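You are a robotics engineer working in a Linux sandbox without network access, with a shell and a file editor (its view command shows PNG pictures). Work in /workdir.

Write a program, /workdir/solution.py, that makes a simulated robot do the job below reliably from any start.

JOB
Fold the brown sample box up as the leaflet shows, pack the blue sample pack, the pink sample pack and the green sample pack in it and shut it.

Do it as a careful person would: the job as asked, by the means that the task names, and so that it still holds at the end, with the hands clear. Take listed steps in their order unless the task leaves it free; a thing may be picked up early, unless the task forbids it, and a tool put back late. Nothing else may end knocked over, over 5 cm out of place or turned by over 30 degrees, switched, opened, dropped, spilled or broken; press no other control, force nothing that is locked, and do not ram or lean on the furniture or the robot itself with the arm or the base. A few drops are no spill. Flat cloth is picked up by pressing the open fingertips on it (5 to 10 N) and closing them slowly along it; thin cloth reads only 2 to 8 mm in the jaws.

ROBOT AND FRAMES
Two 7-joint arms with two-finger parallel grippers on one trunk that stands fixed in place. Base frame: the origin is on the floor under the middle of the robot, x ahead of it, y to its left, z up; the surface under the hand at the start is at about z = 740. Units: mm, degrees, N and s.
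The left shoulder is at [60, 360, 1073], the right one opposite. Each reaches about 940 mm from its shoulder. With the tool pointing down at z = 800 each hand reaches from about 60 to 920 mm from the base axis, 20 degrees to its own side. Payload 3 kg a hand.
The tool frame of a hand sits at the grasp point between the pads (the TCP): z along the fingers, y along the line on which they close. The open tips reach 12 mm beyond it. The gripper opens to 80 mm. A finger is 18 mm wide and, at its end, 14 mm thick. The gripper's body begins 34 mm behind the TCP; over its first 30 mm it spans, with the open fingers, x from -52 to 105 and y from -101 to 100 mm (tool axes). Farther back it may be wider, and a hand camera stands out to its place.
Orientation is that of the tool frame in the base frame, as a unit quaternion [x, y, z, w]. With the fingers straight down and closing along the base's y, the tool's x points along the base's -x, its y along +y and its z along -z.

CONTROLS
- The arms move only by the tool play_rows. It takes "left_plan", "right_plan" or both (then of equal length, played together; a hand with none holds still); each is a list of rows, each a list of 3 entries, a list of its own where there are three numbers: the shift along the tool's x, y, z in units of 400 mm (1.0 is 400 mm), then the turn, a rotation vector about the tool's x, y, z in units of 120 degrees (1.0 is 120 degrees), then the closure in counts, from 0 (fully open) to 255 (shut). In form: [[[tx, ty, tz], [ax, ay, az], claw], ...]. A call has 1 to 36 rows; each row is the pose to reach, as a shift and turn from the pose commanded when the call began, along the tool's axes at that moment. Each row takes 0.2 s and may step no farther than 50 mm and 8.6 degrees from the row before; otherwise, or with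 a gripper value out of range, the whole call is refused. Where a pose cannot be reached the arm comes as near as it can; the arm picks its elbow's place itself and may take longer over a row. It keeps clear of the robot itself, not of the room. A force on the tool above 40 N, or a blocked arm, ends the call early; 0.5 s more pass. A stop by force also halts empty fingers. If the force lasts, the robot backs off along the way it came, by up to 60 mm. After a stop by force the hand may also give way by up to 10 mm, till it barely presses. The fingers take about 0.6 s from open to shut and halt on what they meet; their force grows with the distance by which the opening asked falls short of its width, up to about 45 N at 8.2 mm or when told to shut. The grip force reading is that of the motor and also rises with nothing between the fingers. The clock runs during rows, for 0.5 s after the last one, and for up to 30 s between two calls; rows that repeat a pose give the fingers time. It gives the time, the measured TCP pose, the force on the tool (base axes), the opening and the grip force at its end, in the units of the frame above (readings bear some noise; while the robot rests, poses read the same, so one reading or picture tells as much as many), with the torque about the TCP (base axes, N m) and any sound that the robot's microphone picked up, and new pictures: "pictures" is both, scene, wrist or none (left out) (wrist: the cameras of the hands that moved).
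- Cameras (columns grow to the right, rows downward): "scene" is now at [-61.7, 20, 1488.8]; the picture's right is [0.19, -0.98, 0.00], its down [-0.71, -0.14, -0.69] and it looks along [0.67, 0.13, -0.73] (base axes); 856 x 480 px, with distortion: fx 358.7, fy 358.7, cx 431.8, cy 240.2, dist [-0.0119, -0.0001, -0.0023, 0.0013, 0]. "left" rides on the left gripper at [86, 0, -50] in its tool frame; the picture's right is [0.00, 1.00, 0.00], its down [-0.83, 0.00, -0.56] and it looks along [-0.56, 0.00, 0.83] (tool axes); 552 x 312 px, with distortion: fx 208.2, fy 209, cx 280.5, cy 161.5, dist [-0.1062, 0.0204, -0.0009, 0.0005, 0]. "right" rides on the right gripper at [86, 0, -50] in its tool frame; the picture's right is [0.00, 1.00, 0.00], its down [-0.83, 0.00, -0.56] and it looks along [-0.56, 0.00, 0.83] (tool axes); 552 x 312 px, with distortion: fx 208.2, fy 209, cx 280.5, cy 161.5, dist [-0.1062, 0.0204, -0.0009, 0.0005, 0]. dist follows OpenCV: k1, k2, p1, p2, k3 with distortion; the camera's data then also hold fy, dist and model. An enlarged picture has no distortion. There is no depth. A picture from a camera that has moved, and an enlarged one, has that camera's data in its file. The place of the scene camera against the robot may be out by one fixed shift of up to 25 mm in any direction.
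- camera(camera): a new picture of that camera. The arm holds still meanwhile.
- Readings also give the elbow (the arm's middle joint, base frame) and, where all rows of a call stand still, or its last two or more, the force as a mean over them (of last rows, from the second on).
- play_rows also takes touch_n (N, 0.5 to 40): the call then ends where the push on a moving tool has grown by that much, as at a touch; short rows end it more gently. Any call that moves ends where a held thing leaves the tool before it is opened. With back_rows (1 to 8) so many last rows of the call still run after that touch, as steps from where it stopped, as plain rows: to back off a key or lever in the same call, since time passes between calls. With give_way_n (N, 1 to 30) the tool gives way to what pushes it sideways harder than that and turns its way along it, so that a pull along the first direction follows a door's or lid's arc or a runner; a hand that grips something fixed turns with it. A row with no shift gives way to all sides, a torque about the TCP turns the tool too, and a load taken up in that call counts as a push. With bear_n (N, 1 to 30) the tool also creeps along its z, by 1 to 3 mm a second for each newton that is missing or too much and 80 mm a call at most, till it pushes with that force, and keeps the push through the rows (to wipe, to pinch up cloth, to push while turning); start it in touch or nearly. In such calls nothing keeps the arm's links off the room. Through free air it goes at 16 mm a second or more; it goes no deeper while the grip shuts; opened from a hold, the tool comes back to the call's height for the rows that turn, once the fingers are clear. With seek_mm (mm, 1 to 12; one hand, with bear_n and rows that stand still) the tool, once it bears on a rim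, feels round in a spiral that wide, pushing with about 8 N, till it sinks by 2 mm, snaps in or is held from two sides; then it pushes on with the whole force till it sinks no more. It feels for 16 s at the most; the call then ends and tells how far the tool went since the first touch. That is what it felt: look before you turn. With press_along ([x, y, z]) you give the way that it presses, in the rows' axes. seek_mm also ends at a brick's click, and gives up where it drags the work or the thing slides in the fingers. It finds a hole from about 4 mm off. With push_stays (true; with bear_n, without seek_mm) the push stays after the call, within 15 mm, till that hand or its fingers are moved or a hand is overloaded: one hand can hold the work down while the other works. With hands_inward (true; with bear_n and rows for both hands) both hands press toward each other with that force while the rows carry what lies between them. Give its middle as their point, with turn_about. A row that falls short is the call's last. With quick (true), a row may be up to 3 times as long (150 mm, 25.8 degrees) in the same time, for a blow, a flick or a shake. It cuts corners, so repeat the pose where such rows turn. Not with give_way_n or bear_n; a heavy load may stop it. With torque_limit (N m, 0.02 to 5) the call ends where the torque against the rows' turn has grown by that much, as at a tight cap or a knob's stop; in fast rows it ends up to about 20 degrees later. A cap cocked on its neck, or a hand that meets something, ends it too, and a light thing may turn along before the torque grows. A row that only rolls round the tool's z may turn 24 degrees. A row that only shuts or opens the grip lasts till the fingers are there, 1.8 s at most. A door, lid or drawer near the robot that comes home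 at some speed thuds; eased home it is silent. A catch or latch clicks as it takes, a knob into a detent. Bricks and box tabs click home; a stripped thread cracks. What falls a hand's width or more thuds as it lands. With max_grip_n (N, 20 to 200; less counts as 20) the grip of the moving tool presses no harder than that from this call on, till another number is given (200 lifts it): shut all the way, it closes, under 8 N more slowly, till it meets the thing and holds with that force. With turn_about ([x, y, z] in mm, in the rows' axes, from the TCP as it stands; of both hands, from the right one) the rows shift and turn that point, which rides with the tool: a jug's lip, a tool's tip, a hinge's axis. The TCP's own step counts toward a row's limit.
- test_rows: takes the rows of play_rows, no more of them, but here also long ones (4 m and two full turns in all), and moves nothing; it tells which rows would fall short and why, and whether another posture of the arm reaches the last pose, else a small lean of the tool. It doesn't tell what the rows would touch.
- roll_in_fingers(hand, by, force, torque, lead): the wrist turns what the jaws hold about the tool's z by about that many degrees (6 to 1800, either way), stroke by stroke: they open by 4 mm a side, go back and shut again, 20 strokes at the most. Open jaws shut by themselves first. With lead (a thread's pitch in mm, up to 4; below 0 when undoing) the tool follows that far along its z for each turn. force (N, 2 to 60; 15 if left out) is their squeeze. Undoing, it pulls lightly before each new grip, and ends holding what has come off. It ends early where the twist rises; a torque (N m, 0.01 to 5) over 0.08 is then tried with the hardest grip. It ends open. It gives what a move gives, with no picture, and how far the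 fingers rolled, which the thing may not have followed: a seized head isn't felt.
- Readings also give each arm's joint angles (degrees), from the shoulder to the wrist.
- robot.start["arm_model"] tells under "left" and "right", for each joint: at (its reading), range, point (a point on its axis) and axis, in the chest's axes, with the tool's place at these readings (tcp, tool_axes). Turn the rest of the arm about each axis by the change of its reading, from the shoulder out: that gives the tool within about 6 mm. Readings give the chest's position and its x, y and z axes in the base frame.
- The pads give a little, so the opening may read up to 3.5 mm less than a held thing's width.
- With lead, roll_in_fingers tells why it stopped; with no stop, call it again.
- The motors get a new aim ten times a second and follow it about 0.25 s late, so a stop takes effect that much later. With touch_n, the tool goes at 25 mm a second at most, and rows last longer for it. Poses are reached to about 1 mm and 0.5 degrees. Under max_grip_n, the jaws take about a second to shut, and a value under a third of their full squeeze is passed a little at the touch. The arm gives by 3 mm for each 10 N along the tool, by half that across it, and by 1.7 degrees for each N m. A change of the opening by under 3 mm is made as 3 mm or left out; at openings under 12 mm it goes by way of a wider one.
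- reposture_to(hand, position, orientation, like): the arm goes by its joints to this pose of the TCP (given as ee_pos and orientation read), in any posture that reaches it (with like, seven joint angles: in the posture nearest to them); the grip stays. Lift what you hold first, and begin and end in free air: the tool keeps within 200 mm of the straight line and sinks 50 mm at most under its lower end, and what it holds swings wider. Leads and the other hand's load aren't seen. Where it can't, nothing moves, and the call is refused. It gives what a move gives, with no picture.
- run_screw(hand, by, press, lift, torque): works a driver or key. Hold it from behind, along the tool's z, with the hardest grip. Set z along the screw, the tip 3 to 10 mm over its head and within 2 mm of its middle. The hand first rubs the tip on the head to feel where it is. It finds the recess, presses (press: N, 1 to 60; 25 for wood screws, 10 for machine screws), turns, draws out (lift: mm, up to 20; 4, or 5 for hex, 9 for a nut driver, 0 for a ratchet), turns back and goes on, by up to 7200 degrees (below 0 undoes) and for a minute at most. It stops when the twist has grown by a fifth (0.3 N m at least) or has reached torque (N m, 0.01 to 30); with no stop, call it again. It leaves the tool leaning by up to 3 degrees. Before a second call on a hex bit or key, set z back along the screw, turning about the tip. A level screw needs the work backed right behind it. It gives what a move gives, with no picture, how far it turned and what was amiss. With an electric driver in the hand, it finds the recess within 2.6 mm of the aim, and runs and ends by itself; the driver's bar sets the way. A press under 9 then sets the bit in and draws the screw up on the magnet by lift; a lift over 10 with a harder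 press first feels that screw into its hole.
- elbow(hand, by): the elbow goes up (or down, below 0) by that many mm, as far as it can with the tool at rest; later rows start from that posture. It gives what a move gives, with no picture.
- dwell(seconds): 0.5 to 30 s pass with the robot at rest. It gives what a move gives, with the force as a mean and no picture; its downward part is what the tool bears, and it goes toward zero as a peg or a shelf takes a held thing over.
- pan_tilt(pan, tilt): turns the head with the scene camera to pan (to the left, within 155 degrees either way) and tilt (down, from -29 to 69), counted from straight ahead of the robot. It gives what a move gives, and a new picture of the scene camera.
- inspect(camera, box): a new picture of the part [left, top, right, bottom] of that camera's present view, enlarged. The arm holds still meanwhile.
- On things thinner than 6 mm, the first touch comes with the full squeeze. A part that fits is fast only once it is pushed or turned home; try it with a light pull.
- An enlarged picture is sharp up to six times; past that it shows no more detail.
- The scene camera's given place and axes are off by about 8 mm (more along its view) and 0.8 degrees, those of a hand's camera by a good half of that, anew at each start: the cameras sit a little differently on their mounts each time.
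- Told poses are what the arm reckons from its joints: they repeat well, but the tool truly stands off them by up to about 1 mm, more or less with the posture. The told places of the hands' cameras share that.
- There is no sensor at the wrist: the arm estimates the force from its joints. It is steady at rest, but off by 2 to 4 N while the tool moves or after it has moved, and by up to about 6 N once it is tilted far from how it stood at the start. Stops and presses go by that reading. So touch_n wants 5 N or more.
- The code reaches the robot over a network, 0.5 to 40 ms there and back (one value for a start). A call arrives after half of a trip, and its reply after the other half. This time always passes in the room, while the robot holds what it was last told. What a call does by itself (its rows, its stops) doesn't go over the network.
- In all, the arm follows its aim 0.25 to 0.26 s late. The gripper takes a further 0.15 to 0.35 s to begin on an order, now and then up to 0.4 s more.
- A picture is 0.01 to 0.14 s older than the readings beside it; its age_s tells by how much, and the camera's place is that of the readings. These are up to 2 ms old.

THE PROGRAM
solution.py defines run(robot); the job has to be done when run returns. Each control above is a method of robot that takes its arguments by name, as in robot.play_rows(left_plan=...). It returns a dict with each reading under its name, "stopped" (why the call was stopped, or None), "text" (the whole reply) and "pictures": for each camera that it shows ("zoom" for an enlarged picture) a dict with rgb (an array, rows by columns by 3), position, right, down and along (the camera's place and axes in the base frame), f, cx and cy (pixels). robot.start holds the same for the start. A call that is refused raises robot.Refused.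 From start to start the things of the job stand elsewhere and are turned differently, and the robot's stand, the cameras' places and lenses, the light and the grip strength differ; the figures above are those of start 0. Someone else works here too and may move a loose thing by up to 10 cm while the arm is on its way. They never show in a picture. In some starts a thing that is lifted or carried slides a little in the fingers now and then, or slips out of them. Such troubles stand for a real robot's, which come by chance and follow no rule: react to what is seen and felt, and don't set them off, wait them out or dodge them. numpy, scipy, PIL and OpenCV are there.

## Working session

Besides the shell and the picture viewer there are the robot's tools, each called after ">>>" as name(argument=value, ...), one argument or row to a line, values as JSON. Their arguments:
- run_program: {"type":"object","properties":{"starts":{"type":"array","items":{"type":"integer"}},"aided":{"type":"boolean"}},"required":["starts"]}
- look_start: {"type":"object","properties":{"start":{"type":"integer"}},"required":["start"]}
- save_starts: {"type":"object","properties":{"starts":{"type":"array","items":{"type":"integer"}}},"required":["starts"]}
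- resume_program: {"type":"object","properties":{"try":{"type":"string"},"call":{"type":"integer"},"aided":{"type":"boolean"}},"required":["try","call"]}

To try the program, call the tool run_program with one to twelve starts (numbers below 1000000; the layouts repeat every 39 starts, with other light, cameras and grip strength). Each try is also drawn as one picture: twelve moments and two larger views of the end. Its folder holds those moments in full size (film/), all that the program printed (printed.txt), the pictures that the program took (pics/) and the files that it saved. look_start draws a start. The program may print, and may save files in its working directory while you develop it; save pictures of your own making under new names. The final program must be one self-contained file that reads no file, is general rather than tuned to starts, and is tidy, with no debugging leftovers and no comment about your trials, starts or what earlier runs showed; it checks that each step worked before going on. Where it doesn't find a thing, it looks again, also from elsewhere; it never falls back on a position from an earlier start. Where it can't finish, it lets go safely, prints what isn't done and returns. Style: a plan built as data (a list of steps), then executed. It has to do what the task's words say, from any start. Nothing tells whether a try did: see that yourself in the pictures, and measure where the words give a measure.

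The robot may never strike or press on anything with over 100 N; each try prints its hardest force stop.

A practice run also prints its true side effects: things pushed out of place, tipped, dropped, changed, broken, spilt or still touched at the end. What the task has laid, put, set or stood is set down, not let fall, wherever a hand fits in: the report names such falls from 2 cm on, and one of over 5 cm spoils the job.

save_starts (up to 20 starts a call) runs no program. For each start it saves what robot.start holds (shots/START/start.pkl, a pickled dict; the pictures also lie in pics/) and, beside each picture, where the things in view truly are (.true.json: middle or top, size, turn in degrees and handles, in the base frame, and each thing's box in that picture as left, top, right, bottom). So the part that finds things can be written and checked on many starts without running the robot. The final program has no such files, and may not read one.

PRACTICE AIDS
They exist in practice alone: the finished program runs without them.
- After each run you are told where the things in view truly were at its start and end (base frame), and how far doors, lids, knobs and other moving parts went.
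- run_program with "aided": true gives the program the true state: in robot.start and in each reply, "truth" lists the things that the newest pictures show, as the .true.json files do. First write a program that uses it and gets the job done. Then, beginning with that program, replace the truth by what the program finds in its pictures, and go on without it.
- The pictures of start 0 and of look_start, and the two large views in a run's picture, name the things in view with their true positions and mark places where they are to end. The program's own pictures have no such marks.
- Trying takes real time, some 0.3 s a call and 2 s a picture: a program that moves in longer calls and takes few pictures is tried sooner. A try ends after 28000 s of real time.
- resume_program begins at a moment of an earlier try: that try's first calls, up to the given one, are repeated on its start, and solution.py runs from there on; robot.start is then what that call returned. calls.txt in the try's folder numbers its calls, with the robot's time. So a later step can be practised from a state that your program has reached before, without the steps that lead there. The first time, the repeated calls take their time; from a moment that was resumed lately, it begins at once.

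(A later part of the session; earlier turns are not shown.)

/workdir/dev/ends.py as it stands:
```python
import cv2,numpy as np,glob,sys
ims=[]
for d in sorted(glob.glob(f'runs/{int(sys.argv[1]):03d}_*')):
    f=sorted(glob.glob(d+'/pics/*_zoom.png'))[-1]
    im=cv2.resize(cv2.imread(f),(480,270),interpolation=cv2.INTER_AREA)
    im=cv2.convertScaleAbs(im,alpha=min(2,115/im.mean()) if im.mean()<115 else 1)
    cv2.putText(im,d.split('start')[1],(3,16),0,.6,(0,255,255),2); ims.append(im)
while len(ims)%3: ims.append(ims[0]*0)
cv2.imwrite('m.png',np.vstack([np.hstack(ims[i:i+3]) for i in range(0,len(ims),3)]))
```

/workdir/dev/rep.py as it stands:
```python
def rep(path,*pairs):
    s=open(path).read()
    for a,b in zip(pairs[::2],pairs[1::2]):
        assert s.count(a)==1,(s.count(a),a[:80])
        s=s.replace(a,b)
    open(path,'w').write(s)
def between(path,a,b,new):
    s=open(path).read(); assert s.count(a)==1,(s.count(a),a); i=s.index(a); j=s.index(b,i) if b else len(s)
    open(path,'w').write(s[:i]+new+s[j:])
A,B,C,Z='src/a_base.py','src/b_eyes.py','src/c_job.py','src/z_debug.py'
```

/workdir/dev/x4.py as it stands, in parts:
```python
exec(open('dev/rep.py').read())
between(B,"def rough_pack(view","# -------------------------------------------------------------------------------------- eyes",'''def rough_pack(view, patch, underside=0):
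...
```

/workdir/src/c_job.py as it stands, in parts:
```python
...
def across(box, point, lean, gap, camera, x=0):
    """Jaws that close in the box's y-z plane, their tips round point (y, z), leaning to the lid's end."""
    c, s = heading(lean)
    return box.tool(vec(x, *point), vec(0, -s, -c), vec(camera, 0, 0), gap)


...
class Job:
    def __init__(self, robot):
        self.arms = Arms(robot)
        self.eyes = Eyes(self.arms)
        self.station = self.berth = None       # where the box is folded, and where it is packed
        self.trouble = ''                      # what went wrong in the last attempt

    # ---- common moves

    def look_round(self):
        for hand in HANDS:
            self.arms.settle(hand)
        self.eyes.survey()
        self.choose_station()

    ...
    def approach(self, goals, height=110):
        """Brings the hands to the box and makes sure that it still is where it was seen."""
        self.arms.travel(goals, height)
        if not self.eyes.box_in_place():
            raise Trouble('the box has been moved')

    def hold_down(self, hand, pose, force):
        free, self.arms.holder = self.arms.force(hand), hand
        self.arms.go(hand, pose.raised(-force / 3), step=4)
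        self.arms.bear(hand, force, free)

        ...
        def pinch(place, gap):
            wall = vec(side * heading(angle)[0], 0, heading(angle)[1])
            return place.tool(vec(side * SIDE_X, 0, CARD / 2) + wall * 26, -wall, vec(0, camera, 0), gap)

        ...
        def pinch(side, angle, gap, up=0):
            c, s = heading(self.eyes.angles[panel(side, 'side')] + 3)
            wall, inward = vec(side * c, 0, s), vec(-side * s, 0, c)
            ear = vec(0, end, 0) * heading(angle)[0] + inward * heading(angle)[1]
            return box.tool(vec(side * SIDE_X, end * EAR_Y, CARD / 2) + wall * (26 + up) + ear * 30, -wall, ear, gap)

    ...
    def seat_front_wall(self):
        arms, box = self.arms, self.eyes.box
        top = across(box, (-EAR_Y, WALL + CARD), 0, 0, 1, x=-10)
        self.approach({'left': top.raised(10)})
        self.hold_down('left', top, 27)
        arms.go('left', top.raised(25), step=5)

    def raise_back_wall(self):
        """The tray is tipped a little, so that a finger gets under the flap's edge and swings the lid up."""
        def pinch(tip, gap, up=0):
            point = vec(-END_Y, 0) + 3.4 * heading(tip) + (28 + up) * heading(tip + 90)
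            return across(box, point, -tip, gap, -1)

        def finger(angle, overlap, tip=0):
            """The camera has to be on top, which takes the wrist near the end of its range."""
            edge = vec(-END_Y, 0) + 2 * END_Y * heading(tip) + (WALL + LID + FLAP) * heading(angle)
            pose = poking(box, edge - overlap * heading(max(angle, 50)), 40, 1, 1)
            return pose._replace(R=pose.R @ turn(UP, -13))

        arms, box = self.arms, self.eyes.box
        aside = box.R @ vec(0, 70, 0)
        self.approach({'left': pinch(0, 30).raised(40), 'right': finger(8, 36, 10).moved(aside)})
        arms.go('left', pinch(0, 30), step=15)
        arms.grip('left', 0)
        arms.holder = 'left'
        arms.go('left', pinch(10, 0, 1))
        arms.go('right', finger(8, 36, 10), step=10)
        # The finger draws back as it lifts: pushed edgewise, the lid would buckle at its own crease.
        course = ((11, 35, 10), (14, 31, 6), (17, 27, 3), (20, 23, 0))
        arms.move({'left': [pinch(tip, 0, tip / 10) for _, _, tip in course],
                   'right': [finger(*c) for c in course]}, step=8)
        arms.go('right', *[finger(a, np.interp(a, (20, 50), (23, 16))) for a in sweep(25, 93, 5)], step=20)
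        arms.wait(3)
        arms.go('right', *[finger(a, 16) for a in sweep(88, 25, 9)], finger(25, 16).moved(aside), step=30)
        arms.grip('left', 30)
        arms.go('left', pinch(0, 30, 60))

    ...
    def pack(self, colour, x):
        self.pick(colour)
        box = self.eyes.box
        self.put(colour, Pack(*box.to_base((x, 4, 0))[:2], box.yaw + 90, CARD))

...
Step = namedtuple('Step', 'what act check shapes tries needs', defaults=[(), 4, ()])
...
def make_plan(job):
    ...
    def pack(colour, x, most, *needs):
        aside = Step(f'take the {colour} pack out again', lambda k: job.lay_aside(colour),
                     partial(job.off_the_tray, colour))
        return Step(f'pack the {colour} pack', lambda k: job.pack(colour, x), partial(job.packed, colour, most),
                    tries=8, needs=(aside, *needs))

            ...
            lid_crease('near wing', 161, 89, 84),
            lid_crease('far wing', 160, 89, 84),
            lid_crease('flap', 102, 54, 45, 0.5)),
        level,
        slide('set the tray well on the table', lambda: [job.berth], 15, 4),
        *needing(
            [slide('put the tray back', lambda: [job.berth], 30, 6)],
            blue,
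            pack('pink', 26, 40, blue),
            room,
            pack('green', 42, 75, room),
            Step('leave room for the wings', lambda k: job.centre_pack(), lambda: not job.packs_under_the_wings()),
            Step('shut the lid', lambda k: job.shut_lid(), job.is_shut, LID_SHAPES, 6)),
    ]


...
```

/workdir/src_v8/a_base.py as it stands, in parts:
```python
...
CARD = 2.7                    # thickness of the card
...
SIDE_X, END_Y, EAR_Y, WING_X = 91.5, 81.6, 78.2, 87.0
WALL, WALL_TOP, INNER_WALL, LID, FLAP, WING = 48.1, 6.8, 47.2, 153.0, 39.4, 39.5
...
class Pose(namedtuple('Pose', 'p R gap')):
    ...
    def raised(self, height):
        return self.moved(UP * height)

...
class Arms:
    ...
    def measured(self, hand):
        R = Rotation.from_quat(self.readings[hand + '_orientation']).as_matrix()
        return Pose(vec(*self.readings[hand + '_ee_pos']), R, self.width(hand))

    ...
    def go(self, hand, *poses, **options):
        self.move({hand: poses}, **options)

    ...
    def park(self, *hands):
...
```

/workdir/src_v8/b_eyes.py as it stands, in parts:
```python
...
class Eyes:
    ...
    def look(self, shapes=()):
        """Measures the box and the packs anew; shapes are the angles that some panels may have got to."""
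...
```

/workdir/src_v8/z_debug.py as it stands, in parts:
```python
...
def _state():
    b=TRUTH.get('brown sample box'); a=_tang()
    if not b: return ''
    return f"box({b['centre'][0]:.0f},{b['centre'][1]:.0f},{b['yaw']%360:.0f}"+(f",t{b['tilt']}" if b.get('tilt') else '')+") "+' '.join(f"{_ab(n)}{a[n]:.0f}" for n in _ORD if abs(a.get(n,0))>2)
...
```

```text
truly, at the start (base frame, mm): brown sample box middle [671.0, -124.0, 741.0], turned 168.0 degrees; blue sample pack middle [536.0, 157.0, 749.0], turned -141.0 degrees; brown sample box inside top [670.0, -126.0, 743.0], turned 168.0 degrees; pink sample pack middle [648.0, 268.0, 749.0], turned -115.0 degrees; green sample pack middle [759.0, 234.0, 749.0], turned 143.0 degrees; brown sample box right back ear middle [535.0, -202.0, 741.0], turned to 0.0 degrees (shut 90.0, open 0.0); brown sample box back wall middle [648.0, -227.0, 741.0], turned to -0.0 degrees (shut 90.0, open 0.0); brown sample box right lid wing middle [523.0, -306.0, 741.0], turned to 0.0 degrees (shut 90.0, open 0.0); brown sample box lid middle [626.0, -326.0, 741.0], turned to 0.0 degrees (shut 90.0, open 0.0); brown sample box right side middle [558.0, -99.0, 741.0], turned to 0.0 degrees (shut 90.0, open 0.0); brown sample box left back ear middle [761.0, -252.0, 741.0], turned to 0.0 degrees (shut 90.0, open 0.0); brown sample box lid flap middle [606.0, -419.0, 741.0], turned to 0.0 degrees (shut 90.0, open 0.0); brown sample box left lid wing middle [729.0, -351.0, 741.0], turned to 0.0 degrees (shut 90.0, open 0.0); brown sample box left side middle [784.0, -149.0, 741.0], turned to 0.0 degrees (shut 90.0, open 0.0); brown sample box front wall middle [693.0, -21.0, 741.0], turned to -0.0 degrees (shut 90.0, open 0.0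); brown sample box right front ear middle [581.0, 6.0, 741.0], turned to -0.0 degrees (shut 90.0, open 0.0)
truly, at the end (base frame, mm): brown sample box middle [580.0, -37.0, 741.0], turned 180.0 degrees; blue sample pack middle [629.0, -36.0, 752.0], turned -90.0 degrees; brown sample box inside top [580.0, -39.0, 743.0], turned 180.0 degrees; pink sample pack middle [588.0, -41.0, 752.0], turned -90.0 degrees; green sample pack middle [540.0, -35.0, 752.0], turned 89.0 degrees; brown sample box right back ear middle [515.0, -115.0, 766.0], turned to 89.6 degrees (shut 90.0, open 0.0); brown sample box back wall middle [579.0, -120.0, 766.0], turned to 87.5 degrees (shut 90.0, open 0.0)
truly, parts that move: brown sample box right back ear turns from 90 (shut) to 0 (open) degrees: 0 at the start, -4.7 to 163.1 on the way, 89.6 at the end; brown sample box back wall turns from 90 (shut) to 0 (open) degrees: -0 at the start, -1 to 90.5 on the way, 87.5 at the end; brown sample box right lid wing turns from 90 (shut) to 0 (open) degrees: 0 at the start, 0 to 157.3 on the way, 90.4 at the end; brown sample box lid turns from 90 (shut) to 0 (open) degrees: 0 at the start, -1.1 to 94.9 on the way, 94.9 at the end; brown sample box right side turns from 90 (shut) to 0 (open) degrees: 0 at the start, 0 to 136.8 on the way, 89.6 at the end; brown sample box left back ear turns from 90 (shut) to 0 (open) degrees: 0 at the start, -4.5 to 167.9 on the way, 89.6 at the end; brown sample box lid flap turns from 90 (shut) to 0 (open) degrees: 0 at the start, 0 to 104.4 on the way, 84.8 at the end; brown sample box left lid wing turns from 90 (shut) to 0 (open) degrees: 0 at the start, 0 to 158 on the way, 90.7 at the end

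start 4035: the program ran to its end; ended at 753 s after 405 calls; force stops 1, the hardest at 40 N; side effects: none; picture: runs/118_start4035/film.png
truly, at the start (base frame, mm): brown sample box middle [587.0, -94.0, 741.0], turned -161.0 degrees; blue sample pack middle [536.0, 229.0, 749.0], turned -158.0 degrees; brown sample box inside top [587.0, -96.0, 743.0], turned -161.0 degrees; pink sample pack middle [783.0, 51.0, 749.0], turned 95.0 degrees; green sample pack middle [785.0, 237.0, 749.0], turned -65.0 degrees; brown sample box back wall middle [622.0, -194.0, 741.0], turned to -0.0 degrees (shut 90.0, open 0.0); brown sample box left back ear middle [731.0, -155.0, 741.0], turned to 0.0 degrees (shut 90.0, open 0.0); brown sample box lid middle [655.0, -289.0, 741.0], turned to 0.0 degrees (shut 90.0, open 0.0); brown sample box right back ear middle [513.0, -232.0, 741.0], turned to 0.0 degrees (shut 90.0, open 0.0); brown sample box left lid wing middle [756.0, -257.0, 741.0], turned to 0.0 degrees (shut 90.0, open 0.0); brown sample box left side middle [696.0, -56.0, 741.0], turned to 0.0 degrees (shut 90.0, open 0.0); brown sample box right lid wing middle [557.0, -327.0, 741.0], turned to 0.0 degrees (shut 90.0, open 0.0); brown sample box right side middle [478.0, -132.0, 741.0], turned to 0.0 degrees (shut 90.0, open 0.0); brown sample box lid flap middle [687.0, -379.0, 741.0], turned to 0.0 degrees (shut 90.0, open 0.0); brown sample box front wall middle [552.0, 6.0, 741.0], turned to -0.0 degrees (shut 90.0, open 0.0); brown sample box inner wall middle [534.0, 57.0, 741.0], turned to 0.0 degrees (shut 90.0, open 0.0)
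truly, at the end (base frame, mm): brown sample box middle [565.0, -45.0, 741.0], turned -179.0 degrees; blue sample pack middle [616.0, -44.0, 752.0], turned -87.0 degrees; brown sample box inside top [565.0, -47.0, 743.0], turned -179.0 degrees; pink sample pack middle [576.0, -57.0, 752.0], turned 93.0 degrees; green sample pack middle [523.0, -47.0, 752.0], turned -90.0 degrees; brown sample box right back ear middle [502.0, -124.0, 766.0], turned to 89.8 degrees (shut 90.0, open 0.0); brown sample box back wall middle [566.0, -128.0, 766.0], turned to 87.6 degrees (shut 90.0, open 0.0); brown sample box left back ear middle [631.0, -123.0, 766.0], turned to 89.6 degrees (shut 90.0, open 0.0)
truly, parts that move: brown sample box back wall turns from 90 (shut) to 0 (open) degrees: -0 at the start, -0.2 to 90.5 on the way, 87.6 at the end; brown sample box left back ear turns from 90 (shut) to 0 (open) degrees: 0 at the start, -6.6 to 160.1 on the way, 89.6 at the end; brown sample box lid turns from 90 (shut) to 0 (open) degrees: 0 at the start, -1 to 94.9 on the way, 94.9 at the end; brown sample box right back ear turns from 90 (shut) to 0 (open) degrees: 0 at the start, -6.5 to 167.7 on the way, 89.8 at the end; brown sample box left lid wing turns from 90 (shut) to 0 (open) degrees: 0 at the start, 0 to 157.2 on the way, 90.2 at the end; brown sample box left side turns from 90 (shut) to 0 (open) degrees: 0 at the start, 0 to 137.7 on the way, 89.6 at the end; brown sample box right lid wing turns from 90 (shut) to 0 (open) degrees: 0 at the start, -0.1 to 157.1 on the way, 90 at the end; brown sample box right side turns from 90 (shut) to 0 (open) degrees: 0 at the start, 0 to 137.7 on the way, 89.6 at the end
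fold the near side up: stopped in row 2 (left hand): the force on the tool passed its limit at 40 N (the readings are from after the stop); the commanded pose is now the measured one
pack the green pack: stopped in row 7 (left hand): the held thing left the tool; the commanded pose is now the measured one
```

```bash
cd /workdir && cp solution.py solution_clean_v9.py && cp -r src src_v9 && python3 dev/ends.py 118 && cp m.png m_ends.png && ls runs/118_start4026/pics | grep zoom.png | tr '\n' ' '; python3 - <<'E'
import re
print(open('/workdir/runs/118_start4026/printed.txt').read())
E
```

```text
005_zoom.png 029_zoom.png 032_zoom.png 034_zoom.png 055_zoom.png 057_zoom.png 067_zoom.png 069_zoom.png 088_zoom.png 090_zoom.png 115_zoom.png 117_zoom.png 142_zoom.png 144_zoom.png 156_zoom.png 158_zoom.png 180_zoom.png 182_zoom.png 209_zoom.png 211_zoom.png 223_zoom.png 226_zoom.png 241_zoom.png 243_zoom.png 264_zoom.png 266_zoom.png 288_zoom.png 290_zoom.png 311_zoom.png 313_zoom.png 323_zoom.png 341_zoom.png 359_zoom.png 361_zoom.png 367_zoom.png 383_zoom.png 401_zoom.png 411_zoom.png 413_zoom.png 430_zoom.png roll the inner wall over: stopped in row 4 (left hand): the force on the tool passed its limit at 41 N (the readings are from after the stop); the commanded pose is now the measured one
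pack the green pack: stopped in row 8 (left hand): the held thing left the tool; the commanded pose is now the measured one
```

View /workdir/m_ends.png

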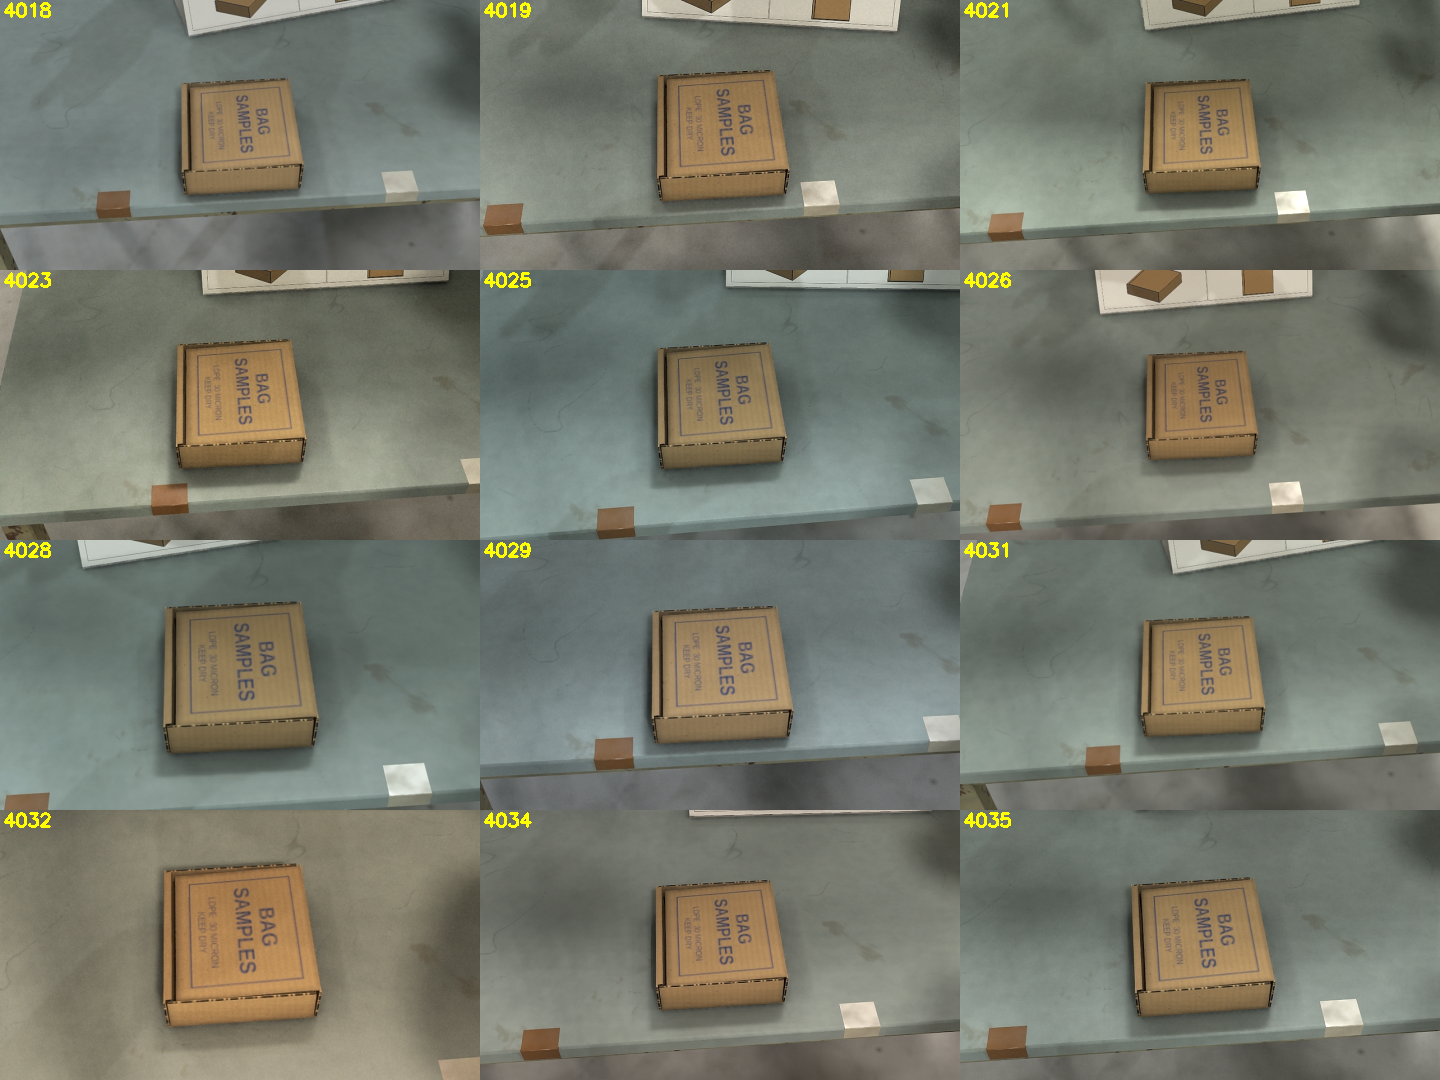

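```bash
cd /workdir && python3 - <<'E'
import cv2,numpy as np
fs=[('118_start4026',n) for n in (156,180,209,411)]
ims=[]
for r,n in fs:
    im=cv2.imread(f'runs/{r}/pics/{n:03d}_zoom.png'); h,w=im.shape[:2]; print(im.shape)
    im=cv2.resize(im[h//8:h*7//8,w//8:w*3//4],(720,486)); im=cv2.convertScaleAbs(im,alpha=1.25); cv2.putText(im,f'{r} {n}',(3,18),0,.6,(0,255,255),2); ims.append(im)
cv2.imwrite('m.png',np.vstack([np.hstack(ims[:2]),np.hstack(ims[2:])]))
E
sed -n 140,205p runs/118_start4026/calls.txt | awk '{printf "%s:%s:%s  ", $1,$2,substr($4,1,4)} END{print ""}'
grep -h "ok box" runs/10[59]*/log.txt | grep " L9" | grep -o "WT[0-9]* IW[0-9]*" | sort | uniq -c
```

```text
(479, 856, 3)
(479, 856, 3)
(479, 856, 3)
(479, 856, 3)
140:272.4:play  141:274.1:play  142:275.7:play  143:276.6:play  144:278.1:play  145:279.2:play  146:280.9:play  147:284.2:play  148:288.3:play  149:289.0:repo  150:289.8:repo  151:289.8:came  152:291.1:insp  153:297.1:play  154:297.1:insp  155:298.6:play  156:299.7:play  157:300.5:play  158:305.2:play  159:306.5:play  160:308.5:play  161:311.2:play  162:313.0:play  163:314.3:play  164:315.4:play  165:316.3:play  166:317.0:play  167:321.1:play  168:325.2:play  169:329.6:play  170:331.3:play  171:332.4:play  172:333.9:play  173:335.6:play  174:336.6:play  175:340.4:play  176:343.1:repo  177:343.1:came  178:344.5:insp  179:350.9:play  180:350.9:insp  181:352.3:play  182:354.2:play  183:358.3:play  184:360.8:play  185:362.1:play  186:366.2:play  187:368.8:play  188:370.4:play  189:374.1:play  190:374.1:came  191:374.9:insp  192:379.8:play  193:382.7:play  194:382.7:insp  195:383.8:play  196:384.9:play  197:386.0:play  198:388.1:play  199:389.6:play  200:394.4:play  201:397.9:dwel  202:402.0:play  203:403.1:play  204:404.0:play  205:408.5:play  
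      1 WT79 IW100
      8 WT82 IW97
      2 WT82 IW98
      7 WT83 IW96
      2 WT84 IW95
      4 WT84 IW96
```

View /workdir/m.png

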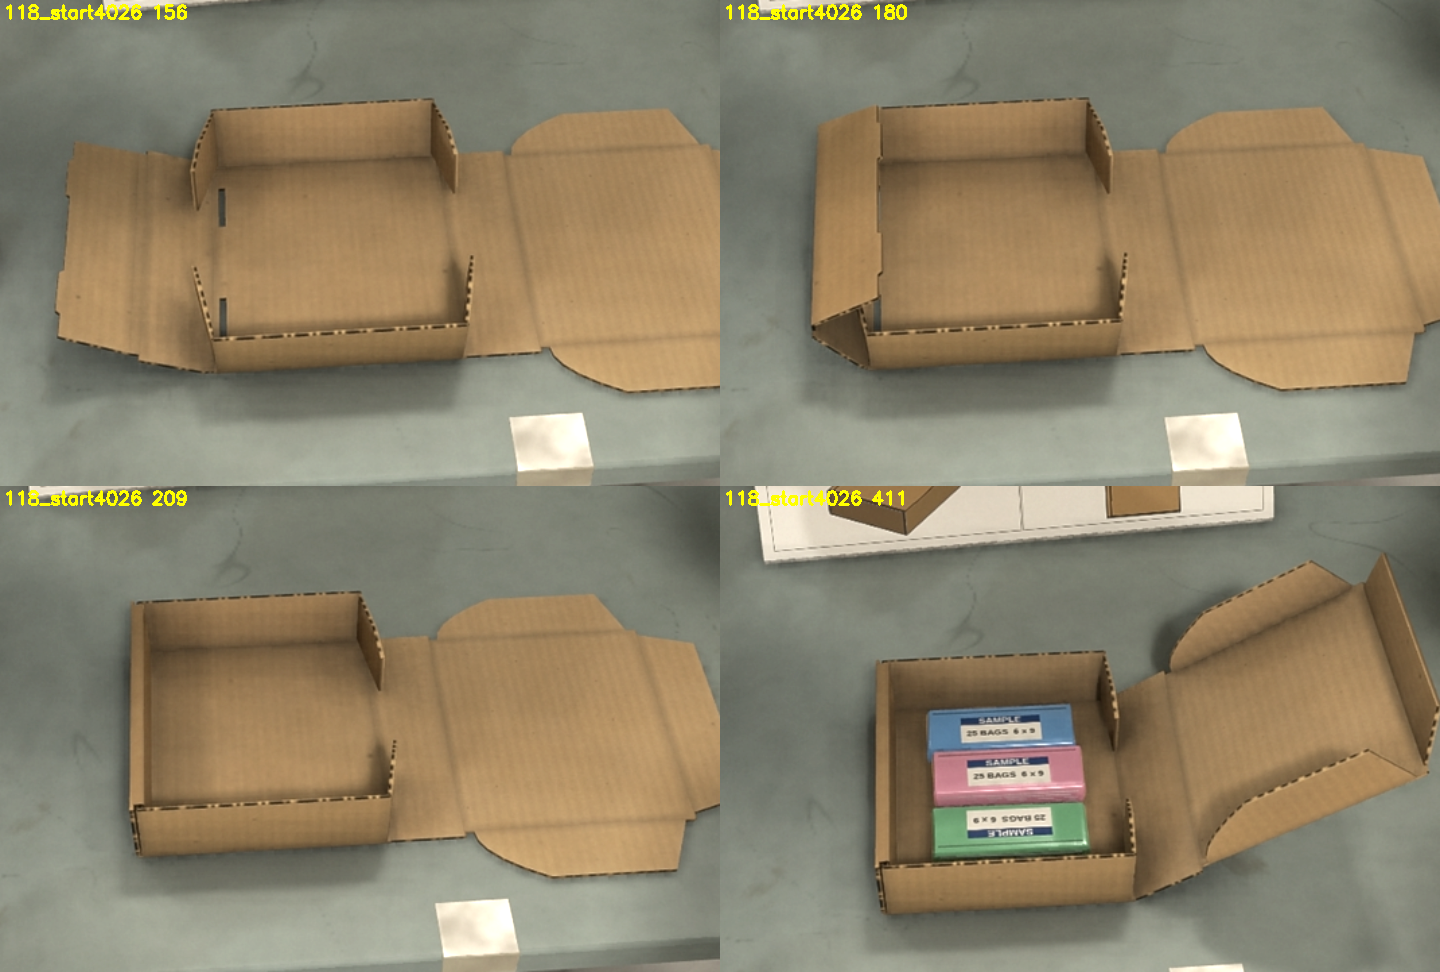

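```bash
cd /workdir && f=$(grep -l "WT79 IW100.* L9" runs/10[59]*/log.txt); echo $f; awk '/roll the inner/{p=1} /press the back/{p=0} p' $f | cut -c1-165; grep "ok box" $f | grep -o "FW[0-9]* WT[0-9]* IW[0-9]*" | tr '\n' ';'; echo; g=runs/109_start2045/log.txt;  awk '/roll the inner/{p=1} /press the back/{p=0} p' $g | cut -c1-165; grep "ok box" $g | grep -o "FW[0-9]* WT[0-9]* IW[0-9]*" | tr '\n' ';'
```

```text
runs/109_start2040/log.txt
183 t322 roll the inner wall over 
      184 L[-44.9 -228.2 84.0] f[0.6 0.4 -1.4] w43.9 g0 R[93.7 52.4 76.9] f[-1.1 -0.8 -1.8] w29.9 g0 box(588,-57,182) NS78 FS78 NFE79 FFE82 NBE79 FBE80 FW21
      186 L[-45.1 -228.3 34.5] f[0.3 0.5 -0.1] w43.9 g0 R[93.0 53.4 36.6] f[-0.9 -1.0 -2.4] w29.9 g0 box(588,-57,182) NS78 FS78 NFE79 FFE82 NBE79 FBE80 FW21
      187 R[93.6 53.3 36.7] f[-0.1 -0.9 -1.7] w2.5 g37 box(588,-58,182) NS87 FS78 NFE79 FFE82 NBE79 FBE80 FW21
      188 R[93.4 52.3 36.4] f[0.9 -1.0 6.6] w2.5 g37 box(589,-57,182) NS87 FS78 NFE79 FFE82 NBE79 FBE80 FW21
      189 L[-45.4 -65.1 55.9] f[-1.3 -0.2 5.3] w44.2 g1 box(591,-60,180) NS87 FS87 NFE96 FFE100 NBE79 FBE80 FW91 WT76 IW14
      190 L[-45.9 -74.6 37.0] f[0.2 2.5 6.0] w14.5 g8 box(591,-60,181) NS88 FS88 NFE90 FFE90 NBE79 FBE80 FW89 WT77 IW92
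      191 L[-45.1 -75.4 36.9] f[0.4 3.2 7.5] w12.9 g20 box(591,-59,181) NS88 FS88 NFE90 FFE90 NBE79 FBE80 FW90 WT74 IW97
      192 L[-44.7 -77.2 37.1] f[3.3 -1.6 9.6] w9.0 g37 box(591,-59,181) NS88 FS88 NFE90 FFE90 NBE79 FBE80 FW90 WT70 IW111
      193 L[-44.1 -76.4 38.5] f[-0.3 2.8 0.5] w20.2 g1 box(590,-57,182) NS87 FS88 NFE89 FFE90 NBE79 FBE80 FW88 WT62 IW97
      194 L[-45.3 -78.6 37.6] f[-0.6 -2.3 0.9] w10.1 g6 box(590,-58,181) NS88 FS88 NFE90 FFE90 NBE79 FBE80 FW90 WT66 IW111
      195 L[-45.6 -78.9 18.3] f[-0.8 -2.7 6.7] w9.7 g5 box(589,-58,182) NS88 FS88 NFE90 FFE90 NBE79 FBE80 FW90 WT67 IW112
      196 L[-45.8 -78.8 17.9] f[1.3 -4.8 17.0] w9.9 g6 box(589,-58,182) NS88 FS88 NFE90 FFE90 NBE79 FBE80 FW90 WT70 IW109
      197 L[-45.9 -78.7 17.7] f[3.5 -4.7 23.3] w10.3 g6 box(589,-58,182) NS88 FS88 NFE90 FFE90 NBE79 FBE80 FW90 WT73 IW105
      198 L[-45.9 -78.6 17.5] f[4.4 -5.3 25.2] w10.3 g6 box(589,-58,182) NS88 FS89 NFE90 FFE90 NBE79 FBE80 FW90 WT75 IW104
   ! 199 heard: click, click
      199 L[-46.2 -78.2 16.8] f[6.6 -7.1 29.8] w10.3 g7 box(589,-58,182) NS89 FS89 NFE90 FFE90 NBE79 FBE80 FW90 WT81 IW98
      200 L[-46.5 -76.9 15.9] f[4.1 -3.8 30.6] w16.3 g0 box(589,-58,181) NS89 FS89 NFE91 FFE90 NBE79 FBE80 FW91 WT88 IW92
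      201 L[-44.1 -78.1 18.3] f[1.1 -0.7 -0.5] w16.3 g0 box(589,-58,182,t1) NS89 FS89 NFE90 FFE90 NBE79 FBE80 FW90 WT88 IW92
      202 L[-44.9 -78.3 18.8] f[1.3 -0.2 -0.2] w39.3 g0 box(589,-58,182,t1) NS89 FS89 NFE90 FFE90 NBE79 FBE80 FW89 WT88 IW92
      203 L[-45.0 -78.3 83.8] f[-0.3 0.7 -0.7] w39.3 g0 box(589,-57,182,t1) NS89 FS89 NFE90 FFE90 NBE79 FBE80 FW89 WT88 IW92
      204 R[93.3 52.9 36.5] f[0.2 -1.2 -2.4] w29.7 g0 box(588,-57,182) NS89 FS89 NFE90 FFE90 NBE79 FBE80 FW89 WT88 IW92
      205 R[93.1 92.5 103.0] f[-0.4 -0.7 -1.7] w29.7 g0 box(588,-57,182) NS89 FS89 NFE90 FFE90 NBE79 FBE80 FW89 WT88 IW92
      206 L[100.4 -562.3 186.1] f[-0.1 0.0 -0.6] w39.3 g0 R[133.8 436.8 189.8] f[1.2 -1.1 -1.1] w29.7 g0 box(588,-57,182) NS89 FS89 NFE90 FFE90 NBE79 FBE80 FW89 WT88
    ok box(588,-57,182) NS89 FS89 NFE90 FFE90 NBE79 FBE80 FW89 WT88 IW92  err(2.0,-1.6,-0.4) WT+11
FW89 WT88 IW92;FW89 WT88 IW92;FW89 WT85 IW94;FW89 WT85 IW94;FW89 WT85 IW94;FW89 WT82 IW97;FW89 WT82 IW97;FW89 WT82 IW97;FW90 WT79 IW100;FW90 WT79 IW100;FW90 WT79 IW100;FW90 WT79 IW100;FW90 WT79 IW100;FW90 WT79 IW100;FW90 WT79 IW100;FW90 WT79 IW100;
184 t332 roll the inner wall over 
      185 L[-45.6 -227.3 86.2] f[0.8 -1.2 -0.5] w44.0 g0 R[92.8 52.6 77.0] f[-0.9 -2.0 0.1] w30.0 g0 box(576,-41,178) NS77 FS77 NFE79 FFE80 NBE80 FBE79 FW22
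      187 L[-45.1 -227.3 36.3] f[-0.3 -1.5 -0.9] w44.0 g0 R[93.6 52.4 36.5] f[-0.9 -1.2 2.9] w30.0 g0 box(576,-41,178) NS77 FS77 NFE79 FFE80 NBE80 FBE79 FW22
      188 R[93.5 52.5 36.8] f[-0.9 -1.2 2.9] w2.4 g43 box(580,-41,178) NS87 FS77 NFE79 FFE80 NBE80 FBE79 FW22
      189 R[93.6 52.5 36.8] f[0.4 0.3 10.2] w2.4 g43 box(580,-41,178) NS87 FS77 NFE79 FFE80 NBE80 FBE79 FW22
      190 L[-45.5 -64.3 56.1] f[-0.4 -0.6 5.1] w44.2 g1 box(582,-44,176) NS87 FS87 NFE96 FFE102 NBE80 FBE79 FW91 WT76 IW14
   ! 191 stopped in row 9 (left hand): the held thing left the tool; the comman : 2, the hardest at 40 N
      191 L[-45.0 -75.1 34.1] f[0.4 -1.5 0.4] w13.2 g3 box(580,-41,178) NS88 FS88 NFE90 FFE90 NBE80 FBE79 FW89 WT67 IW105
      192 L[-44.6 -76.3 34.1] f[1.8 1.4 2.9] w13.0 g2 box(580,-40,178) NS88 FS88 NFE90 FFE90 NBE80 FBE79 FW89 WT68 IW105
      193 L[-44.7 -77.7 33.2] f[1.4 2.4 4.3] w9.4 g5 box(580,-40,178) NS88 FS88 NFE90 FFE90 NBE80 FBE79 FW90 WT69 IW110
      194 L[-46.1 -78.2 18.7] f[-0.6 -2.4 6.3] w9.4 g4 box(580,-40,178) NS88 FS88 NFE90 FFE90 NBE80 FBE78 FW90 WT70 IW110
      195 L[-46.2 -78.1 18.3] f[5.3 -5.6 18.8] w9.4 g5 box(580,-40,178) NS88 FS88 NFE90 FFE90 NBE80 FBE78 FW90 WT73 IW107
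      196 L[-46.3 -78.0 17.9] f[7.1 -6.5 23.1] w9.6 g6 box(580,-40,178) NS89 FS89 NFE90 FFE90 NBE80 FBE78 FW90 WT76 IW104
      197 L[-46.4 -78.0 17.8] f[6.8 -6.3 23.0] w9.6 g6 box(580,-40,178) NS89 FS89 NFE90 FFE90 NBE80 FBE78 FW90 WT77 IW103
      198 L[-46.4 -77.9 17.6] f[7.0 -4.9 24.7] w9.6 g6 box(580,-40,178) NS89 FS89 NFE90 FFE90 NBE80 FBE78 FW90 WT79 IW101
   ! 199 heard: click, click
      199 L[-46.9 -77.7 17.3] f[6.9 -6.2 29.7] w9.6 g6 box(580,-40,178) NS89 FS89 NFE90 FFE90 NBE80 FBE78 FW90 WT82 IW99
      200 L[-46.8 -76.2 16.4] f[7.4 -4.6 30.6] w15.6 g0 box(580,-40,178) NS89 FS89 NFE91 FFE90 NBE80 FBE78 FW91 WT88 IW91
      201 L[-45.1 -78.8 18.4] f[0.4 -2.2 -0.1] w15.6 g0 box(580,-40,178,t1) NS89 FS89 NFE90 FFE90 NBE80 FBE78 FW89 WT88 IW91
      202 L[-45.3 -78.4 18.9] f[-0.0 -2.5 0.0] w39.6 g0 box(580,-41,178,t1) NS89 FS89 NFE90 FFE90 NBE80 FBE78 FW89 WT88 IW91
      203 L[-44.5 -78.6 83.5] f[0.8 -0.8 -1.5] w39.6 g0 box(581,-41,178,t1) NS89 FS89 NFE90 FFE90 NBE80 FBE78 FW89 WT88 IW91
      204 R[92.3 52.5 37.1] f[-0.5 0.4 1.8] w30.4 g0 box(581,-41,178) NS89 FS89 NFE90 FFE90 NBE80 FBE78 FW89 WT88 IW91
      205 R[92.5 93.2 106.8] f[-1.3 -0.8 -0.6] w30.4 g0 box(581,-41,178) NS89 FS89 NFE90 FFE90 NBE80 FBE78 FW89 WT88 IW91
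      206 L[131.2 -534.5 187.4] f[0.9 -1.4 -0.6] w39.6 g0 R[92.7 463.9 193.7] f[-1.7 -0.1 -0.3] w30.4 g0 box(581,-41,178) NS89 FS89 NFE90 FFE90 NBE80 FBE78 FW89 WT88
    ok box(581,-41,178) NS89 FS89 NFE90 FFE90 NBE80 FBE78 FW89 WT88 IW91  err(3.5,1.4,-0.6) WT+10
FW89 WT88 IW91;FW89 WT88 IW91;FW89 WT86 IW93;FW89 WT86 IW93;FW89 WT86 IW93;FW89 WT86 IW93;FW89 WT84 IW95;FW89 WT84 IW95;FW89 WT84 IW95;FW89 WT84 IW95;FW89 WT84 IW95;FW89 WT84 IW95;FW89 WT84 IW95;FW89 WT84 IW95;
```

```bash
cd /workdir && grep -nE "^[0-9]+ t[0-9]+ " runs/109_start2040/log.txt | sed -n 9,22p | cut -c1-110; grep -hE "^[0-9]+ t[0-9]+ |ok box" runs/109_start2040/log.txt | sed -n 19,42p | grep -oE "^[0-9]+ t[0-9]+ [a-zA-Z# ]*|WT[0-9]+ IW[0-9]+" | tr '\n' ';'
```

```text
131:171 t301 lift the front wall 
142:183 t322 roll the inner wall over 
167:209 t372 press the back ears in 
180:223 t403 raise the back wall 
195:240 t441 fold the near wing up 
212:260 t497 fold the far wing up 
233:283 t553 NEED# set the tray down <- box(593,-72,181,t31) NS89 FS89 NFE90 FFE90 NBE87 FBE88 FW89 WT85 IW94 
243:295 t573 NEED# put the blank back <- box(592,-64,181) NS89 FS89 NFE90 FFE90 NBE87 FBE88 FW89 WT82 IW97 NW8
252:305 t590 fold the flap up 
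271:326 t631 set the tray down 
281:338 t649 set the tray well on the table 
290:349 t667 pack the blue pack 
304:367 t692 pack the pink pack 
327:397 t743 make room for the green pack 
209 t372 press the back ears in ;WT88 IW92;223 t403 raise the back wall ;WT85 IW94;240 t441 fold the near wing up ;WT85 IW94;260 t497 fold the far wing up ;WT85 IW94;283 t553 NEED# set the tray down ;WT85 IW94;WT82 IW97;295 t573 NEED# put the blank back ;WT82 IW97;WT82 IW97;305 t590 fold the flap up ;WT82 IW97;326 t631 set the tray down ;WT79 IW100;338 t649 set the tray well on the table ;WT79 IW100;349 t667 pack the blue pack ;WT79 IW100;367 t692 pack the pink pack ;WT79 IW100;397 t743 make room for the green pack ;WT79 IW100;
```

```bash
cd /workdir && cat > dev/x_seat.py <<'E'
def run(robot):
    job = Job(robot); _J[0] = job; _STEP[0]='seat'
    job.look_round()
    arms = job.arms
    log('A', _state())
    job.seat_front_wall(); arms.park(); job.eyes.look(); log('B', _state())
    box = job.eyes.box
    top = across(box, (-EAR_Y, WALL + CARD), 0, 0, 1, x=-10)
    job.approach({'left': top.raised(10)})
    job.hold_down('left', top, 22)
    arms.go('left', *[arms.aim['left']] * 18, bear_n=30)
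    arms.go('left', top.raised(25), step=5)
    arms.park(); job.eyes.look(); log('C', _state())
E
./mr 109_start2040 349 'pack the blue' "$(cat dev/x_seat.py)"
```

```text
state of call 349
```

>>> resume_program(
  try="109_start2040",
  call=349,
  aided=true,
)

```text
start 2040: the program ran to its end; ended at 704 s after 22 calls; force stops 1, the hardest at 40 N; side effects: none; picture: runs/119_start2040/film.png
truly, at the start (base frame, mm): brown sample box middle [650.0, -188.0, 741.0], turned -160.0 degrees; blue sample pack middle [573.0, 111.0, 749.0], turned 28.0 degrees; brown sample box inside top [651.0, -190.0, 743.0], turned -160.0 degrees; pink sample pack middle [867.0, 14.0, 749.0], turned -115.0 degrees; green sample pack middle [760.0, 50.0, 749.0], turned -77.0 degrees; brown sample box right side middle [541.0, -228.0, 741.0], turned to 0.0 degrees (shut 90.0, open 0.0); brown sample box right back ear middle [578.0, -327.0, 741.0], turned to 0.0 degrees (shut 90.0, open 0.0); brown sample box right front ear middle [504.0, -127.0, 741.0], turned to -0.0 degrees (shut 90.0, open 0.0); brown sample box inner wall middle [594.0, -38.0, 741.0], turned to 0.0 degrees (shut 90.0, open 0.0); brown sample box back wall middle [687.0, -287.0, 741.0], turned to -0.0 degrees (shut 90.0, open 0.0); brown sample box front wall middle [613.0, -89.0, 741.0], turned to -0.0 degrees (shut 90.0, open 0.0); brown sample box right lid wing middle [624.0, -421.0, 741.0], turned to 0.0 degrees (shut 90.0, open 0.0); brown sample box wall top middle [604.0, -63.0, 741.0], turned to -0.0 degrees (shut 90.0, open 0.0); brown sample box left front ear middle [721.0, -47.0, 741.0], turned to -0.0 degrees (shut 90.0, open 0.0); brown sample box lid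 middle [722.0, -381.0, 741.0], turned to 0.0 degrees (shut 90.0, open 0.0); brown sample box left side middle [758.0, -148.0, 741.0], turned to 0.0 degrees (shut 90.0, open 0.0)
truly, at the end (base frame, mm): brown sample box middle [604.0, -42.0, 741.0], turned 180.0 degrees; blue sample pack middle [581.0, 238.0, 749.0], turned 90.0 degrees; brown sample box inside top [604.0, -43.0, 743.0], turned 180.0 degrees; pink sample pack middle [867.0, 14.0, 749.0], turned -115.0 degrees; green sample pack middle [731.0, 202.0, 749.0], turned -90.0 degrees; brown sample box lid flap middle [604.0, -297.0, 866.0], turned to 52.0 degrees (shut 90.0, open 0.0); brown sample box right lid wing middle [517.0, -222.0, 824.0], turned to 89.4 degrees (shut 90.0, open 0.0); brown sample box lid middle [604.0, -229.0, 807.0], turned to -1.2 degrees (shut 90.0, open 0.0); brown sample box left lid wing middle [690.0, -222.0, 824.0], turned to 91.9 degrees (shut 90.0, open 0.0); brown sample box right back ear middle [539.0, -121.0, 766.0], turned to 86.5 degrees (shut 90.0, open 0.0); brown sample box back wall middle [604.0, -144.0, 754.0], turned to 32.4 degrees (shut 90.0, open 0.0)
truly, parts that move: brown sample box right side turns from 90 (shut) to 0 (open) degrees: 0 at the start, 0 to 137.4 on the way, 89.2 at the end; brown sample box right back ear turns from 90 (shut) to 0 (open) degrees: 0 at the start, -6 to 165.1 on the way, 86.5 at the end; brown sample box right front ear turns from 90 (shut) to 0 (open) degrees: -0 at the start, -6.1 to 137.3 on the way, 89.6 at the end; brown sample box inner wall turns from 90 (shut) to 0 (open) degrees: 0 at the start, -0.4 to 112.3 on the way, 89.7 at the end; brown sample box back wall turns from 90 (shut) to 0 (open) degrees: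 -0 at the start, -5.1 to 36.1 on the way, 32.4 at the end; brown sample box front wall turns from 90 (shut) to 0 (open) degrees: -0 at the start, -0.9 to 90.6 on the way, 89.4 at the end; brown sample box right lid wing turns from 90 (shut) to 0 (open) degrees: 0 at the start, 0 to 155.3 on the way, 89.4 at the end; brown sample box wall top turns from 90 (shut) to 0 (open) degrees: -0 at the start, -0.7 to 89.5 on the way, 89.5 at the end
```

```bash
cd /workdir && sed 's/NS[0-9]* FS[0-9]* NFE[0-9]* FFE[0-9]* NBE[0-9]* FBE[0-9]* //' runs/119*/log.txt | cut -c1-160
```

```text
edge 490 left 348 station 570 -40 box(604,-41,180) NBE86 NW89 FW92 F52 BW32  b(23,-279,9,-90) p(-263,-55,9,65) g(-127,-243,9,-90) err(1.6,-1.5,-0.2) 
A box(604,-41,180) NBE86 NW89 FW92 F52 BW32
      5 L[-10.4 -77.5 73.0] f[0.2 0.4 -0.4] w0.0 g28 box(604,-41,180) FW90 WT80 IW99 NW89 FW92 F52 BW32
      7 L[-10.7 -77.6 62.8] f[3.3 -2.2 17.2] w0.0 g28 box(604,-41,180) FW90 WT82 IW97 NW89 FW92 F52 BW32
      8 L[-10.7 -77.4 62.5] f[6.1 -4.3 25.7] w0.0 g29 box(604,-41,180) FW91 WT86 IW93 NW89 FW92 F52 BW32
      9 L[-10.2 -78.8 87.3] f[0.3 0.2 -1.2] w0.0 g29 box(604,-41,180) FW89 WT86 IW93 NW89 FW92 F52 BW32
      10 L[137.5 -542.5 190.3] f[-0.0 0.7 -0.5] w0.0 g29 box(604,-41,180) FW89 WT86 IW93 NW89 FW92 F52 BW32
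B box(604,-41,180) FW89 WT86 IW93 NW89 FW92 F52 BW32
      13 L[-9.6 -78.1 72.6] f[-0.2 0.8 0.1] w0.0 g28 box(604,-41,180) FW89 WT86 IW93 NW89 FW92 F52 BW32
      15 L[-10.4 -77.7 62.4] f[5.1 -2.3 14.9] w0.0 g29 box(604,-41,180) FW90 WT86 IW93 NW89 FW92 F52 BW32
      16 L[-10.4 -77.6 62.3] f[7.1 -3.9 21.4] w0.0 g29 box(604,-42,180) FW91 WT86 IW93 NW89 FW92 F52 BW32
      17 L[-10.7 -77.3 62.0] f[7.6 -5.7 29.7] w0.0 g29 box(604,-42,180) FW91 WT89 IW90 NW89 FW92 F52 BW32
      18 L[-10.2 -78.9 82.7] f[0.4 0.1 -2.1] w0.0 g30 box(604,-42,180) FW89 WT90 IW90 NW89 FW92 F52 BW32
      19 L[137.5 -542.7 185.6] f[-0.1 0.1 -0.5] w0.0 g29 box(604,-42,180) FW89 WT90 IW90 NW89 FW92 F52 BW32
C box(604,-42,180) FW89 WT90 IW90 NW89 FW92 F52 BW32
```

```bash
cd /workdir && python3 - <<'E'
exec(open('dev/rep.py').read())
rep(C,'''        self.trouble = ''                      # what went wrong in the last attempt
''','''        self.trouble = ''                      # what went wrong in the last attempt
        self.wall_seated = False               # a pinch of the front wall draws its tabs up a little
''')
rep(C,'''        self.hold_down('left', top, 27)
        arms.go('left', top.raised(25), step=5)
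''','''        self.hold_down('left', top, 22)
        arms.go('left', *[arms.aim['left']] * 18, bear_n=30)
        self.wall_seated = abs(arms.measured('left').p[2] - top.p[2]) < 3
        arms.go('left', top.raised(30), step=5)
''')
rep(C,'''        arms.holder = 'left'
        arms.go('left', pinch(10, 0, 1))
''','''        arms.holder, self.wall_seated = 'left', False
        arms.go('left', pinch(10, 0, 1))
''')
rep(C,'''            blue,
            pack('pink', 26, 40, blue),
''','''            Step('press the tabs home', lambda k: job.seat_front_wall(), lambda: job.wall_seated),
            blue,
            pack('pink', 26, 40, blue),
''')
E
diff -r src src_v9; sed -n 175,260p runs/118_start4032/calls.txt | awk '{printf "%s:%s:%s  ", $1,$2,substr($4,1,4)} END{print ""}'; ls runs | grep -E "start(15|54|93|522|1029|2004|2043)$"; grep -l "roll.*\|out of reach" runs/10*/log.txt | xargs grep -c "out of reach" | grep -v ":0"
```

```text
diff -r src/c_job.py src_v9/c_job.py
155d154
<         self.wall_seated = False               # a pinch of the front wall draws its tabs up a little
480,483c479,480
<         self.hold_down('left', top, 22)
<         arms.go('left', *[arms.aim['left']] * 18, bear_n=30)
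<         self.wall_seated = abs(arms.measured('left').p[2] - top.p[2]) < 3
<         arms.go('left', top.raised(30), step=5)
---
>         self.hold_down('left', top, 27)
>         arms.go('left', top.raised(25), step=5)
502c499
<         arms.holder, self.wall_seated = 'left', False
---
>         arms.holder = 'left'
830d826
<             Step('press the tabs home', lambda k: job.seat_front_wall(), lambda: job.wall_seated),
175:311.3:play  176:312.1:play  177:313.4:play  178:314.6:play  179:315.5:play  180:320.4:play  181:322.3:play  182:323.2:play  183:327.1:play  184:327.1:came  185:327.8:insp  186:332.5:play  187:332.5:insp  188:334.7:play  189:335.8:play  190:336.5:play  191:344.3:play  192:347.4:play  193:348.1:play  194:349.4:play  195:351.3:play  196:352.4:play  197:353.1:play  198:357.3:play  199:361.6:play  200:363.4:play  201:364.5:play  202:366.1:play  203:367.2:play  204:368.6:play  205:372.2:play  206:373.6:play  207:374.7:play  208:375.4:play  209:378.5:play  210:379.4:play  211:380.5:play  212:383.6:repo  213:388.1:repo  214:388.1:came  215:389.5:insp  216:395.7:play  217:395.8:insp  218:397.1:play  219:397.9:play  220:399.0:play  221:403.1:play  222:405.7:play  223:407.2:play  224:411.3:play  225:413.9:play  226:414.9:play  227:418.7:play  228:418.7:came  229:419.5:insp  230:424.2:play  231:427.1:play  232:427.2:insp  233:428.3:play  234:429.5:play  235:430.4:play  236:432.6:play  237:434.1:play  238:438.8:play  239:442.4:dwel  240:446.5:play  241:447.6:play  242:448.6:play  243:452.9:play  244:456.0:play  245:456.1:came  246:456.8:insp  247:460.9:play  248:461.0:insp  249:465.3:play  250:470.8:play  251:472.3:play  252:473.2:play  253:474.6:play  254:475.7:play  255:480.2:play  256:482.2:play  257:488.9:play  258:493.5:dwel  259:495.6:play  260:496.9:play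  
003_start15
070_start54
071_start54
081_start522
091_start54
109_start2043
```

```bash
cd /workdir && ./fin && awk 'length>120{print FILENAME": "FNR}' solution.py
```

```text
1731 solution.py
```

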